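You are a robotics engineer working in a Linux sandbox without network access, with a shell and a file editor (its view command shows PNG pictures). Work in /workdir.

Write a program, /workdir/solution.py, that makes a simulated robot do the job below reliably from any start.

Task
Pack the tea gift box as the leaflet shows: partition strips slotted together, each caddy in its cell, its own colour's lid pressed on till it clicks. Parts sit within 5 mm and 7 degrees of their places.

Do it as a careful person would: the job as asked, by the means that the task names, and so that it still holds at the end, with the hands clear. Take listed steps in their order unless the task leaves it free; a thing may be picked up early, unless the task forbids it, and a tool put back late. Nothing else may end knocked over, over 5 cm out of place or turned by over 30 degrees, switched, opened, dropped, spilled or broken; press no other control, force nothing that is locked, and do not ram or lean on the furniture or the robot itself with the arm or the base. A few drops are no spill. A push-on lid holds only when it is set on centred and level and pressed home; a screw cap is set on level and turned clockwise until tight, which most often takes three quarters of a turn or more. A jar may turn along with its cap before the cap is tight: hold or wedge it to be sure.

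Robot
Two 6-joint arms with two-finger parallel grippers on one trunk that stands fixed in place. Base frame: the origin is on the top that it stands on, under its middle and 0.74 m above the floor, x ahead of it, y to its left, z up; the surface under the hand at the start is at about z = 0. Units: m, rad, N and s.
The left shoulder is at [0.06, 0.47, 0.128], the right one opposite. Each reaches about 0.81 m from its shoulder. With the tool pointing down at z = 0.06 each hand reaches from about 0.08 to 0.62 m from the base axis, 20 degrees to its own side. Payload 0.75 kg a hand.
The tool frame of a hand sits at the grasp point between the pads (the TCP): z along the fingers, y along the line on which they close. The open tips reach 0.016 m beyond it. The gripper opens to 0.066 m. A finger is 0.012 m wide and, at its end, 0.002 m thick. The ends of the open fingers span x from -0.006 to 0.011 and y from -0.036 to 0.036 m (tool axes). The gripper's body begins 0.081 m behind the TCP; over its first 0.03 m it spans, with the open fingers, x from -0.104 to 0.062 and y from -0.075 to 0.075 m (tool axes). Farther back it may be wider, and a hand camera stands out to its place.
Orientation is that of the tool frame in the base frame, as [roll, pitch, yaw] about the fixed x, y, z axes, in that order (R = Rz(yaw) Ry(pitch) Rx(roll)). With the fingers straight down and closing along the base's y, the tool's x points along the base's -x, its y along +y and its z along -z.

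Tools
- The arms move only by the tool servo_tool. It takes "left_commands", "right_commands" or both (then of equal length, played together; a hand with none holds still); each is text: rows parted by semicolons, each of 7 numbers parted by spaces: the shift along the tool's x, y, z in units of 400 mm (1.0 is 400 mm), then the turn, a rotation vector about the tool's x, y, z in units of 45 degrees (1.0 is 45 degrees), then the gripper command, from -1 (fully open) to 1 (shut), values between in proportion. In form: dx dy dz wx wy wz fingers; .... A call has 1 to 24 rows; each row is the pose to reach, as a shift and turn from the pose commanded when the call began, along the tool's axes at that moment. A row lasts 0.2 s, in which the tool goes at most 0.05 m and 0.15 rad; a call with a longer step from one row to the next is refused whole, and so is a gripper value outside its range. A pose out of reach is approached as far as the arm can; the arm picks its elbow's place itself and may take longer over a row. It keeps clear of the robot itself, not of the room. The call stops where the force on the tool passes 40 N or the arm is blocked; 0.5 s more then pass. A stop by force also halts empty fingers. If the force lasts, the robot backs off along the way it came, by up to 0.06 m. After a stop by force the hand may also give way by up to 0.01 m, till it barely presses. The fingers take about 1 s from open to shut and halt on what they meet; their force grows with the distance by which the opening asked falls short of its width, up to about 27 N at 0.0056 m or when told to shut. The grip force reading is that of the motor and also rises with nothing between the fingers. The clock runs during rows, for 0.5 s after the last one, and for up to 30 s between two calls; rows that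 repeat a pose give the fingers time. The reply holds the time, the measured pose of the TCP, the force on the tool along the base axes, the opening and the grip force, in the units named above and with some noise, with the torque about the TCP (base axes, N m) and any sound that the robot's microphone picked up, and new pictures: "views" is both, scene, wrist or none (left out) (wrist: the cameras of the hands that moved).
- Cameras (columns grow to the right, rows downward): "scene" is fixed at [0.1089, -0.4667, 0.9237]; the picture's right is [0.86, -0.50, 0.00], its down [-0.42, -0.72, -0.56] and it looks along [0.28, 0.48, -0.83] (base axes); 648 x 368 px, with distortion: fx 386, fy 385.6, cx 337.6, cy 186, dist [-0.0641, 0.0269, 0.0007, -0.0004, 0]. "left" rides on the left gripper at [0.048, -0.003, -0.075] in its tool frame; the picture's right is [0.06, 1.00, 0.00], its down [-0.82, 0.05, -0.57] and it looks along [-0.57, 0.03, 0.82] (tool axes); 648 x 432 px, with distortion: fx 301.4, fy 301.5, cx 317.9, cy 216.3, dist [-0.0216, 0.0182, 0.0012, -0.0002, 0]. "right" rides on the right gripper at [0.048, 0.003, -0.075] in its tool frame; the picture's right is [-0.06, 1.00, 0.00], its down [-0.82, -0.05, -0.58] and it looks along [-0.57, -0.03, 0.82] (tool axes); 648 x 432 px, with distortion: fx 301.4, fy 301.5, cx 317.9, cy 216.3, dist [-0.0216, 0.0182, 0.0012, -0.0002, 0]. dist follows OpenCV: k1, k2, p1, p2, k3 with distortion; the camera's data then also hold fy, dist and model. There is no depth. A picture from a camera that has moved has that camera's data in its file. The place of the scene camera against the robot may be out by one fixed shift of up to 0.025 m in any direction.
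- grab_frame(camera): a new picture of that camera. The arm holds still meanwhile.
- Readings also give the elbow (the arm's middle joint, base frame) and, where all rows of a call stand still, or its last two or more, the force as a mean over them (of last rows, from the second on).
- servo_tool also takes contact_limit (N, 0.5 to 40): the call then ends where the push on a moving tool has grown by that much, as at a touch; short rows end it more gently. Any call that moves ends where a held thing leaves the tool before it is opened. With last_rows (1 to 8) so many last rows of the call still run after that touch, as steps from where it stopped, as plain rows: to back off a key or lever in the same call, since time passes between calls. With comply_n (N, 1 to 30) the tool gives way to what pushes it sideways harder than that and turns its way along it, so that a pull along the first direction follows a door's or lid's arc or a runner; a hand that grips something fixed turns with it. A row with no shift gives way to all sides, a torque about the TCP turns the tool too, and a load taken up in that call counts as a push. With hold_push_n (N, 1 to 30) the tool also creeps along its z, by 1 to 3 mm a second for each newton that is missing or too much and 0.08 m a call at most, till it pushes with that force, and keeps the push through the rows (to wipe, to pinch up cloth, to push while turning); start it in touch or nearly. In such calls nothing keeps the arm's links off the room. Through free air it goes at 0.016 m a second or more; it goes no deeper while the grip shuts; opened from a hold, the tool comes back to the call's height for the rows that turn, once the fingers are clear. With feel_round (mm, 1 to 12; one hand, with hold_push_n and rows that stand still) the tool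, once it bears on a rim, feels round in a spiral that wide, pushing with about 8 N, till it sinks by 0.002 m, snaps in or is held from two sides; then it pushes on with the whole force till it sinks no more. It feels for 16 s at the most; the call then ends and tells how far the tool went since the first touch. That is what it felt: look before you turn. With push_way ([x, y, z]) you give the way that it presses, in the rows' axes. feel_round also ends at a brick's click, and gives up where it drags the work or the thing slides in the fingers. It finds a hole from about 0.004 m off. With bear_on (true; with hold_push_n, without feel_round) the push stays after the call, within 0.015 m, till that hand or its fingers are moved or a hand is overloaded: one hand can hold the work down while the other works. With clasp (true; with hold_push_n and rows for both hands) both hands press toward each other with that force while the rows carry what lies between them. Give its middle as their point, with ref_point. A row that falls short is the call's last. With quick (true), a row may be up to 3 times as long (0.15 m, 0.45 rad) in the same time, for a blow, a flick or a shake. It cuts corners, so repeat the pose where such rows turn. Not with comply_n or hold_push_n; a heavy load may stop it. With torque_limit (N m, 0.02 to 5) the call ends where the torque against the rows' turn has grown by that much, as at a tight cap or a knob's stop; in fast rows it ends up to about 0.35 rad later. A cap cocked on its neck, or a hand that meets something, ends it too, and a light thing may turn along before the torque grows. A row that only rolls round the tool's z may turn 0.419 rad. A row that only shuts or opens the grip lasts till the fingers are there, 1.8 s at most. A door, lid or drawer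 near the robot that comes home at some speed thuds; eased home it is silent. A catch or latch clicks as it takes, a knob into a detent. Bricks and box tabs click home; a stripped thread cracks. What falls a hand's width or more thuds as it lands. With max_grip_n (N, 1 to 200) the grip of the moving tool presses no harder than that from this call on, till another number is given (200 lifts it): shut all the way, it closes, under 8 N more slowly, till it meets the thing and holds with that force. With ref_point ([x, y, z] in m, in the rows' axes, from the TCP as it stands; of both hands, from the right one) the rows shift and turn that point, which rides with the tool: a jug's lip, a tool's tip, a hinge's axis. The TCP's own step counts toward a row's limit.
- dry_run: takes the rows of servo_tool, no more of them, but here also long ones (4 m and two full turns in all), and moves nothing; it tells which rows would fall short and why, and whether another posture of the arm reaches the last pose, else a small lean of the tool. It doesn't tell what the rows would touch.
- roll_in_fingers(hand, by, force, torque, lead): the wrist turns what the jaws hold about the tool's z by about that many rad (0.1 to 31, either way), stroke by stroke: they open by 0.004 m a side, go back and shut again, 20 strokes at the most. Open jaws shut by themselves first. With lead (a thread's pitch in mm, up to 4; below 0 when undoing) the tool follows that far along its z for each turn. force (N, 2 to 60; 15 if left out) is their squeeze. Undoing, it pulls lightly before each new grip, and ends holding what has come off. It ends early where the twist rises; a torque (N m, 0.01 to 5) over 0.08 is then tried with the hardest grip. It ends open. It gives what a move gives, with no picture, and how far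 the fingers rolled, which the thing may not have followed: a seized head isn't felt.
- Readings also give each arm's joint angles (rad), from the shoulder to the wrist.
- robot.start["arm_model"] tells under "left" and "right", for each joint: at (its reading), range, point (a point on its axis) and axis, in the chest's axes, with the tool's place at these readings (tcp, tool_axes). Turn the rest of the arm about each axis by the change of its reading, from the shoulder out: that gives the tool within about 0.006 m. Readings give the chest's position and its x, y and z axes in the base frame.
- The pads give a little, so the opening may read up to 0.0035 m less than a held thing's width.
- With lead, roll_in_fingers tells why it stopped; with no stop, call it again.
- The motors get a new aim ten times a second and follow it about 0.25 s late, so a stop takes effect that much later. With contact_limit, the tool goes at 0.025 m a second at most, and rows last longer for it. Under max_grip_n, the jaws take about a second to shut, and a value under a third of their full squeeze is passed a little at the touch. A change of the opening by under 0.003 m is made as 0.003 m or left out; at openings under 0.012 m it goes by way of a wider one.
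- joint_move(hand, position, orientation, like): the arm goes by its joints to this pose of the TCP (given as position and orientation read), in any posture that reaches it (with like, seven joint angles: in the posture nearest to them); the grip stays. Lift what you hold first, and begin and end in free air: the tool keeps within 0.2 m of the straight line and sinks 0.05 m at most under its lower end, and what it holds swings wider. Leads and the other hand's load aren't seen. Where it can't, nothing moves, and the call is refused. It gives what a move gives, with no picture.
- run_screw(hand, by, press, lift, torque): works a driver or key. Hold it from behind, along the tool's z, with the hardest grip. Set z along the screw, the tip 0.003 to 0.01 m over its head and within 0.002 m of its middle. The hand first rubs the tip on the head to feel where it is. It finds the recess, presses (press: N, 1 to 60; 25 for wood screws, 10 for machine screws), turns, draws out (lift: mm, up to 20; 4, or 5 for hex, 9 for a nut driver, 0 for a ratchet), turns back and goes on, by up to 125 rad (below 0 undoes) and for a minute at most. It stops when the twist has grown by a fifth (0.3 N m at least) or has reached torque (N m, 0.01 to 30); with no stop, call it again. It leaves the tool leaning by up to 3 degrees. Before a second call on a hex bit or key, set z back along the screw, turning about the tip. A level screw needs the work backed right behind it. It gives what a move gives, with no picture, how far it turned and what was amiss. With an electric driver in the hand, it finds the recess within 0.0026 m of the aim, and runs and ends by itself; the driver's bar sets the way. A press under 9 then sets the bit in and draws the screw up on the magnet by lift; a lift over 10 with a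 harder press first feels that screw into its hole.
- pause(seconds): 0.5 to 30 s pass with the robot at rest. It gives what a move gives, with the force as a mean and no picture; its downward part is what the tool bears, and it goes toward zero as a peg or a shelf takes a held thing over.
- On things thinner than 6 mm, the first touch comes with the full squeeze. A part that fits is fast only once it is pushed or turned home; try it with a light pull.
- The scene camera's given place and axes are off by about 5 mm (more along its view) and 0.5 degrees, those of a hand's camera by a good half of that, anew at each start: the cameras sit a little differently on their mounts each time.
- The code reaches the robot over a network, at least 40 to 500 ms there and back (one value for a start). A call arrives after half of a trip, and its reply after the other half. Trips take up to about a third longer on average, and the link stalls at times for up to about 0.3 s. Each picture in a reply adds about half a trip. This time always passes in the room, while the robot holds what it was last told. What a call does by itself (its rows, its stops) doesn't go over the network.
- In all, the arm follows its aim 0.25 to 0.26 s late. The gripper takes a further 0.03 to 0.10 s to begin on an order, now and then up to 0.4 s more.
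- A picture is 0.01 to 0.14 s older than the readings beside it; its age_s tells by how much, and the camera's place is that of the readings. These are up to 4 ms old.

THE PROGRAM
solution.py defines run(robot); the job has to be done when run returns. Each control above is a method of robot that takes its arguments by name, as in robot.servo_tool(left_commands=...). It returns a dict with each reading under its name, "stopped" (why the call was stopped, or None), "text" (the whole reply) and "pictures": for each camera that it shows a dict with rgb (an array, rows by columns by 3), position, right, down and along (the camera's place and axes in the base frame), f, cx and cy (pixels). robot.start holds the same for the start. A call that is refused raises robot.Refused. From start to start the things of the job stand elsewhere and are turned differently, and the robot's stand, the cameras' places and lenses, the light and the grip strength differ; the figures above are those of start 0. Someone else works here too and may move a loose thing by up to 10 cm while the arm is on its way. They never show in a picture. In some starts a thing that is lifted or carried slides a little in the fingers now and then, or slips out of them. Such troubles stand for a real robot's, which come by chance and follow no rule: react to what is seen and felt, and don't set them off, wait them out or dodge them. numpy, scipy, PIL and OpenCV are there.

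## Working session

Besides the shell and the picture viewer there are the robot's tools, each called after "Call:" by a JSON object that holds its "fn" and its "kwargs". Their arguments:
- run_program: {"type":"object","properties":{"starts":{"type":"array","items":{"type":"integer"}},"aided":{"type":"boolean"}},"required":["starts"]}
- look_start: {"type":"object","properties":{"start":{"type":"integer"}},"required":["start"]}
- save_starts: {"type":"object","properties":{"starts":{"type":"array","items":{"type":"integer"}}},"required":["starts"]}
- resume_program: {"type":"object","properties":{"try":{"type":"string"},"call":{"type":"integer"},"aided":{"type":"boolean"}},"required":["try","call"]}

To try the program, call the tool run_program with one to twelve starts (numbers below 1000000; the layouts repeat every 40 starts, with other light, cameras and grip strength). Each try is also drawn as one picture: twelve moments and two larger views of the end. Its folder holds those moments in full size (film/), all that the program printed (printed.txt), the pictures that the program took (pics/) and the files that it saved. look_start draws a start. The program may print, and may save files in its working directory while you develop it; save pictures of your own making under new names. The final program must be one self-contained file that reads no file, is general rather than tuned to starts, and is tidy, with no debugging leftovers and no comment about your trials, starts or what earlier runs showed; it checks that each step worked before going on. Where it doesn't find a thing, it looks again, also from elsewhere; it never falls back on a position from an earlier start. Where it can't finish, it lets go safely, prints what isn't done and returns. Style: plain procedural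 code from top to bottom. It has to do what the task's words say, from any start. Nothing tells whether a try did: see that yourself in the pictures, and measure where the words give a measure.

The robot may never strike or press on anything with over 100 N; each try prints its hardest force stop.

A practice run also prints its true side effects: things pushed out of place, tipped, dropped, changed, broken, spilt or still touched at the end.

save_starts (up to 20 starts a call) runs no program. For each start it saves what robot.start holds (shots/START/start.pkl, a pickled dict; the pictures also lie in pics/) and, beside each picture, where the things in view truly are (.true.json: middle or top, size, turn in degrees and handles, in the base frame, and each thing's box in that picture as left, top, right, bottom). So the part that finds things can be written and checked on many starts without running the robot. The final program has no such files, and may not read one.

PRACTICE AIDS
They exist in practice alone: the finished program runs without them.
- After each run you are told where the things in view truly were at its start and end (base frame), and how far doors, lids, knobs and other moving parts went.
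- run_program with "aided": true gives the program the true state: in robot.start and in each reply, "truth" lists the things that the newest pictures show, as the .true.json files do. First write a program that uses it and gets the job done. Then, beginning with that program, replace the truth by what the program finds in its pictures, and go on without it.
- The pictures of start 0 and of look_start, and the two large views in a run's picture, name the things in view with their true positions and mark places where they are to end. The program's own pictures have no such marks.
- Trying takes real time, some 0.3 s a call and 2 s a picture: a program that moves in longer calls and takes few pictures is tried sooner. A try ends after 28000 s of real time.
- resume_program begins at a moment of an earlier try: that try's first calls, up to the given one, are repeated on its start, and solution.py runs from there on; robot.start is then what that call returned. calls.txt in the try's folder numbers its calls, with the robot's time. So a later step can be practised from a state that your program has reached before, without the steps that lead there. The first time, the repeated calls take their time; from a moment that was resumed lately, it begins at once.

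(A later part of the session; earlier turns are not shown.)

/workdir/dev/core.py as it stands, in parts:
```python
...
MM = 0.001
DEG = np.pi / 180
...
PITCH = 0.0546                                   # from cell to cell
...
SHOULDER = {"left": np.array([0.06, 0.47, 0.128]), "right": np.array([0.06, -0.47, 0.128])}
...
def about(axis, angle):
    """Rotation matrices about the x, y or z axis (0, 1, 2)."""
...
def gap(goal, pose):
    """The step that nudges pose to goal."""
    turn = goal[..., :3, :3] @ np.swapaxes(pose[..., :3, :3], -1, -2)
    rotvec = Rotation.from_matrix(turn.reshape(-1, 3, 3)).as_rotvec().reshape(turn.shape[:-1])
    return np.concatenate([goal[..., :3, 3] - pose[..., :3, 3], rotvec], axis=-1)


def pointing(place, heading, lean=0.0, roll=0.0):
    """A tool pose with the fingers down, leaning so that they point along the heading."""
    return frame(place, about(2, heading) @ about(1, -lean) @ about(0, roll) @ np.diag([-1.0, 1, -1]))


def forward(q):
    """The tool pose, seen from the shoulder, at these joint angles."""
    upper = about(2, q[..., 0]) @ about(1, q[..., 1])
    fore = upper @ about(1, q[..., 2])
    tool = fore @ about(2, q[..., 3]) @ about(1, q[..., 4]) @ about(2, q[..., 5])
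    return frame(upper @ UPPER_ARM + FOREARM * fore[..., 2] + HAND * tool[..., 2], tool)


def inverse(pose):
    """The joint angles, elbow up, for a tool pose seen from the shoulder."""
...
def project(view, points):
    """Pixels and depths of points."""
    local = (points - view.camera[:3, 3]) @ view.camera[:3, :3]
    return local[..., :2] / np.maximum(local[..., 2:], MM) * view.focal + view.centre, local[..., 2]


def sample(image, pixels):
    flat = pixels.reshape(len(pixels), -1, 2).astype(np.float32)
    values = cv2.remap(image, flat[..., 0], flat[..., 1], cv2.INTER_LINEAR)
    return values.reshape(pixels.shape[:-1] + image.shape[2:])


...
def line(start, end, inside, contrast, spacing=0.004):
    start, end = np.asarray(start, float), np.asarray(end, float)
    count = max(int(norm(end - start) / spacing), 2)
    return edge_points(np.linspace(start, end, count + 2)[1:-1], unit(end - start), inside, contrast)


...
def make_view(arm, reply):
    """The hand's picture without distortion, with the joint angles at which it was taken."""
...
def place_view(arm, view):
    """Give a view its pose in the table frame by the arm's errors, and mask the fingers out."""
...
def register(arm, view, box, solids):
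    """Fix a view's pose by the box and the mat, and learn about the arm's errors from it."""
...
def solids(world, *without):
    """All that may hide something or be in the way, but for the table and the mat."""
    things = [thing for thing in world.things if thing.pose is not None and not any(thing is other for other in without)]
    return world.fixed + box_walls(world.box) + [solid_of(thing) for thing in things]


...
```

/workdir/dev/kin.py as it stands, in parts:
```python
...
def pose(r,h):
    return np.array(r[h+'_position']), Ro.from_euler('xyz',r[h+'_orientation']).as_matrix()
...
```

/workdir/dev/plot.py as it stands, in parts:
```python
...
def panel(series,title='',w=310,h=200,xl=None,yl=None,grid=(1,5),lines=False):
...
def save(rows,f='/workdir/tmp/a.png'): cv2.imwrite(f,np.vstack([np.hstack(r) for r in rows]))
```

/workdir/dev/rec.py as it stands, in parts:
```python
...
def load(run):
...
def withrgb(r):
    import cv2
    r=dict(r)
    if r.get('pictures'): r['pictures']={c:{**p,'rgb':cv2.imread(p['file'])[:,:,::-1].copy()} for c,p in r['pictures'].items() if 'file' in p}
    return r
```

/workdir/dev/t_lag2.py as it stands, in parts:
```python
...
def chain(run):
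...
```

Call:
{"fn": "resume_program", "kwargs": {"try": "017_start0", "call": 32, "aided": true}}

```text
start 0: the program ran to its end; ended at 212 s after 144 calls; force stops 0; side effects: none; picture: runs/019_start0/film.png
truly, at the start (base frame, m): long partition strip middle [0.497, -0.05, 0.031], turned -90.0 degrees; short partition strip middle [0.234, -0.05, 0.031], turned -90.0 degrees; short partition strip middle [0.272, -0.05, 0.031], turned -90.0 degrees; short partition strip middle [0.31, -0.05, 0.031], turned -90.0 degrees; tea caddy middle [0.546, 0.212, 0.039], turned 67.0 degrees; tea caddy middle [0.25, 0.132, 0.043], turned 33.0 degrees; tea caddy middle [0.396, 0.265, 0.043], turned -111.0 degrees; tea caddy middle [0.474, 0.118, 0.043], turned -110.0 degrees; tea caddy middle [0.479, 0.288, 0.043], turned 65.0 degrees; tea caddy middle [0.372, 0.12, 0.043], turned -78.0 degrees; tea caddy middle [0.245, 0.289, 0.043], turned 71.0 degrees; tea caddy middle [0.166, 0.366, 0.035], turned 159.0 degrees; red caddy lid middle [0.372, -0.22, 0.016], turned -90.0 degrees; orange caddy lid middle [0.257, -0.301, 0.016], turned 14.0 degrees; green caddy lid middle [0.462, -0.387, 0.016], turned -55.0 degrees; white caddy lid middle [0.16, -0.168, 0.008], turned 2.0 degrees
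truly, at the end (base frame, m): long partition strip middle [0.497, -0.05, 0.031], turned -90.0 degrees; short partition strip middle [0.234, -0.05, 0.031], turned -90.0 degrees; short partition strip middle [0.272, -0.05, 0.031], turned -90.0 degrees; short partition strip middle [0.31, -0.05, 0.031], turned -90.0 degrees; tea caddy middle [0.546, 0.212, 0.039], turned 67.0 degrees; tea caddy middle [0.25, 0.132, 0.043], turned 33.0 degrees; tea caddy middle [0.396, 0.265, 0.043], turned -111.0 degrees; tea caddy middle [0.474, 0.118, 0.043], turned -110.0 degrees; tea caddy middle [0.479, 0.288, 0.043], turned 65.0 degrees; tea caddy middle [0.372, 0.12, 0.043], turned -78.0 degrees; tea caddy middle [0.245, 0.289, 0.043], turned 71.0 degrees; tea caddy middle [0.166, 0.366, 0.035], turned 159.0 degrees; red caddy lid middle [0.372, -0.22, 0.016], turned -90.0 degrees; orange caddy lid middle [0.257, -0.301, 0.016], turned 14.0 degrees; yellow caddy lid middle [0.23, -0.228, 0.016], turned 8.0 degrees; green caddy lid middle [0.462, -0.387, 0.016], turned -55.0 degrees
```

```bash
cd /workdir/dev; python - <<'E'
import pickle,numpy as np,plot
o=pickle.load(open('/workdir/runs/019_start0/out.pkl','rb')); c=np.array([x[0] for x in o])*1e3;q=np.array([x[1] for x in o])*1e3
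P=[plot.panel([(c[:101,j],q[:101,j],(255,0,0)),(c[101:,j],q[101:,j],(0,0,255))],f'j{j}',w=480,h=400,grid=(5,5),lines=True) for j in range(6)]
plot.save([P[:3],P[3:]])
E
```

```text
(no output)
```

View /workdir/tmp/a.png

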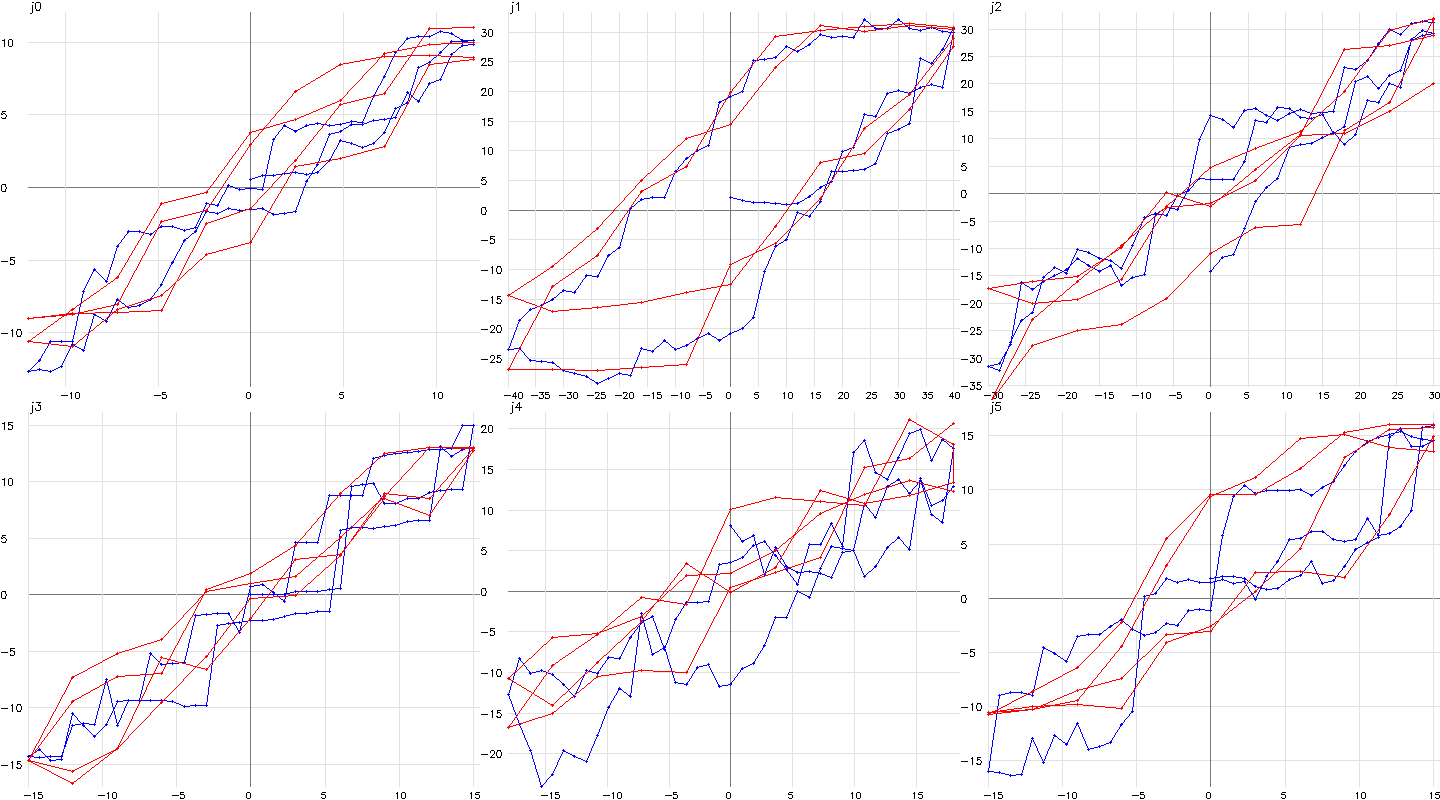

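```bash
cd /workdir/dev; python - <<'E'
import pickle,numpy as np,plot
from core import *
o=pickle.load(open('/workdir/runs/019_start0/out.pkl','rb')); c=np.array([x[0] for x in o]);q=np.array([x[1] for x in o])
aim=inverse(pointing(np.array([0.4,-0.08,0.13])-SHOULDER['right'],45*DEG))
lag=np.array([1.8,15,4,1.5,3,3])*MM; m=[];s=q[0].copy()
for x in c: s=np.clip(s,x-lag,x+lag); m.append(s)
m=np.array(m); res=(q-m)*1e3
g=gap(forward(aim+q),forward(aim+m)); R=about(2,aim[0]); g=np.c_[g[:,:3]@R*1e3,g[:,3:]@R*1e3]
t=np.arange(len(c)); col=[(255,0,0),(0,160,0),(0,0,255)]
plot.save([[plot.panel([(t,res[:,j],col[i]) for i,j in enumerate(J)],str(J),w=1400,h=230,grid=(10,5),lines=True)] for J in ([0,3,5],[1,2,4])]+[[plot.panel([(t,g[:,j],col[i]) for i,j in enumerate(J)],'cart rad,tan,z',w=1400,h=230,grid=(10,1 if J[0]==0 else 5),lines=True)] for J in ([0,1,2],[3,4,5])])
print(res.std(0),g.std(0)); print(np.round(np.corrcoef(res.T),2))
E
```

```text
[1.2824567  3.46194082 6.11791021 1.93520632 3.83468469 2.96273072] [0.91423824 0.66686016 1.60147003 1.90988921 4.57840423 2.46873143]
[[ 1.   -0.13  0.12 -0.29  0.05  0.57]
 [-0.13  1.   -0.6   0.17  0.63  0.12]
 [ 0.12 -0.6   1.   -0.14 -0.73  0.06]
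 [-0.29  0.17 -0.14  1.    0.1  -0.21]
 [ 0.05  0.63 -0.73  0.1   1.    0.04]
 [ 0.57  0.12  0.06 -0.21  0.04  1.  ]]
```

View /workdir/tmp/a.png

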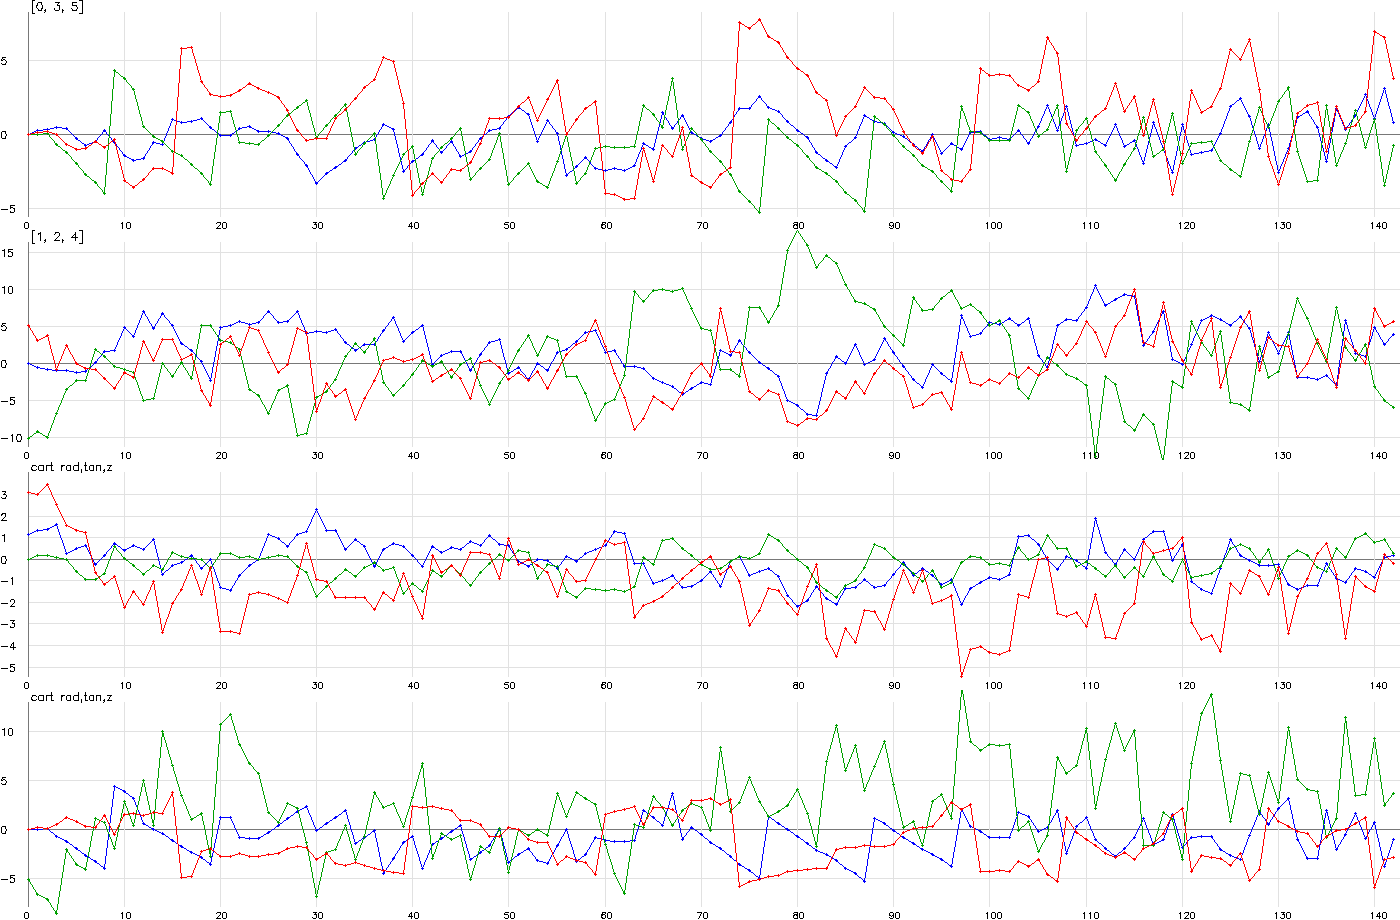

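```bash
cd /workdir/dev; python - <<'E'
from t_lag2 import *
np.set_printoptions(linewidth=200,suppress=True,precision=1)
for run in ('017_start0','017_start1','017_start5'):
  for a in ('left','right'):
    D=chain(run)[a]; s=f'{run[4:]} {a[0]} '
    for j in (0,1,2,3,4,5):
        A=[];y=[]
        for k,P,q,q0,g in D:
            if len(P)==13 or abs(q[j]-q0[j])<0.02 or len(P)<4: continue
            d=P[-1,j]-P[max(len(P)-5,1),j]
            if abs(d)<0.008 or np.sign(d)!=np.sign(q[j]-q0[j]): continue
            u,f=np.sin(q[1]+.2),np.sin(q[1]+q[2]); d=np.sign(d)
            A.append({1:[u,f,d,d*u],2:[f,d],4:[1,d]}.get(j,[d])); y.append((P[-1,j]-q[j])*1e3)
        A,y=np.array(A),np.array(y)
        if len(y)<5: continue
        x=np.linalg.lstsq(A,y,rcond=None)[0]; s+=f' j{j}{x}~{(A@x-y).std():.1f}'
    print(s)
E
```

```text
start0 l  j0[1.5]~4.4 j1[-16.4  -9.7   8.5   7.5]~7.0 j2[-10.3   6.9]~9.5 j3[3.2]~2.0 j4[0.9 3.9]~5.7 j5[3.3]~3.3
start0 r  j0[0.8]~3.8 j1[-17.5 -10.8   9.6   6.6]~5.7 j2[-5.3  7.6]~10.6 j3[3.1]~4.1 j4[-2.7  4. ]~6.5 j5[2.8]~3.7
start1 l  j0[1.8]~2.7 j1[-13.7 -10.8   7.9   8.3]~3.2 j2[-10.3   7.2]~5.6 j3[3.8]~3.1 j4[0.9 3. ]~4.3 j5[3.]~4.2
start1 r  j0[1.1]~3.0 j1[-13.5 -11.4   7.8   9.4]~3.2 j2[-9.6  6.9]~5.0 j3[3.3]~3.2 j4[0.9 4. ]~3.9 j5[4.2]~4.4
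start5 l  j0[0.8]~3.9 j1[ -9.7 -14.6   8.5   8.3]~4.3 j2[-6.3  6.4]~8.4 j3[3.2]~3.0 j4[-0.8  3.6]~5.8 j5[1.9]~4.4
start5 r  j0[1.6]~5.4 j1[-29.2  -3.   14.7  -2.3]~2.6 j2[-9.   6.7]~7.5 j3[3.1]~2.8 j4[1.2 4.2]~5.2 j5[2.4]~4.9
```

```bash
cd /workdir/dev; cat > off.py <<'E'
import pickle,rec,sys,types,glob,numpy as np,cv2
import core; from core import *
core.note=lambda *a:None
np.set_printoptions(linewidth=200,suppress=True,precision=2)
def world_at(run,step):
    d=glob.glob(f'/workdir/runs/{run}*')[0]
    return pickle.load(open(f'{d}/w{step:02d}.pkl','rb'))
def view_at(L,k,world,reg=True):
    r=rec.withrgb(L[k][2]); arm=[a for a in world.arms if a.name in r['pictures']][0]
    arm.reply=r; v=make_view(arm,r); place_view(arm,v)
    if reg: v.registered=register(arm,v,world.box,solids(world))
    return arm,v
def rectify(v,z,xr,yr,s=6000,pose=np.eye(4)):
    x,y=np.meshgrid(np.arange(xr[1],xr[0],-1/s),np.arange(yr[1],yr[0],-1/s),indexing='ij')
    P=np.stack([x,y,0*x+z],-1)@pose[:3,:3].T+pose[:3,3]
    return np.uint8(np.clip(sample(v.image,project(v,P)[0]),0,255))[:,:,::-1].copy(),lambda a,b:(int((yr[1]-b)*s),int((xr[1]-a)*s))
E
python - <<'E'
from off import *
ims=[]
for run,ks in (('017_start0',[(78,2),(103,3),(127,4)]),('017_start1',[(None,4)]),('017_start5',[(None,4)])):
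    L=rec.load(run)
    for k,st in ks:
        w,n=world_at(run,st); arm,v=view_at(L,k or n,w)
        im,f=rectify(v,0.0584,(-0.025,0.025),(-0.12,0.12),pose=w.box)
        for y in (-PITCH,0,PITCH,.109,-.109):
            for d in (-.002,.002): cv2.line(im,f(-.025,y+d),f(-.015,y+d),(0,255,0)); cv2.line(im,f(.025,y+d),f(.015,y+d),(0,255,0))
        ims.append(im)
cv2.imwrite('/workdir/tmp/a.png',np.vstack(ims))
E
```

```text
(no output)
```

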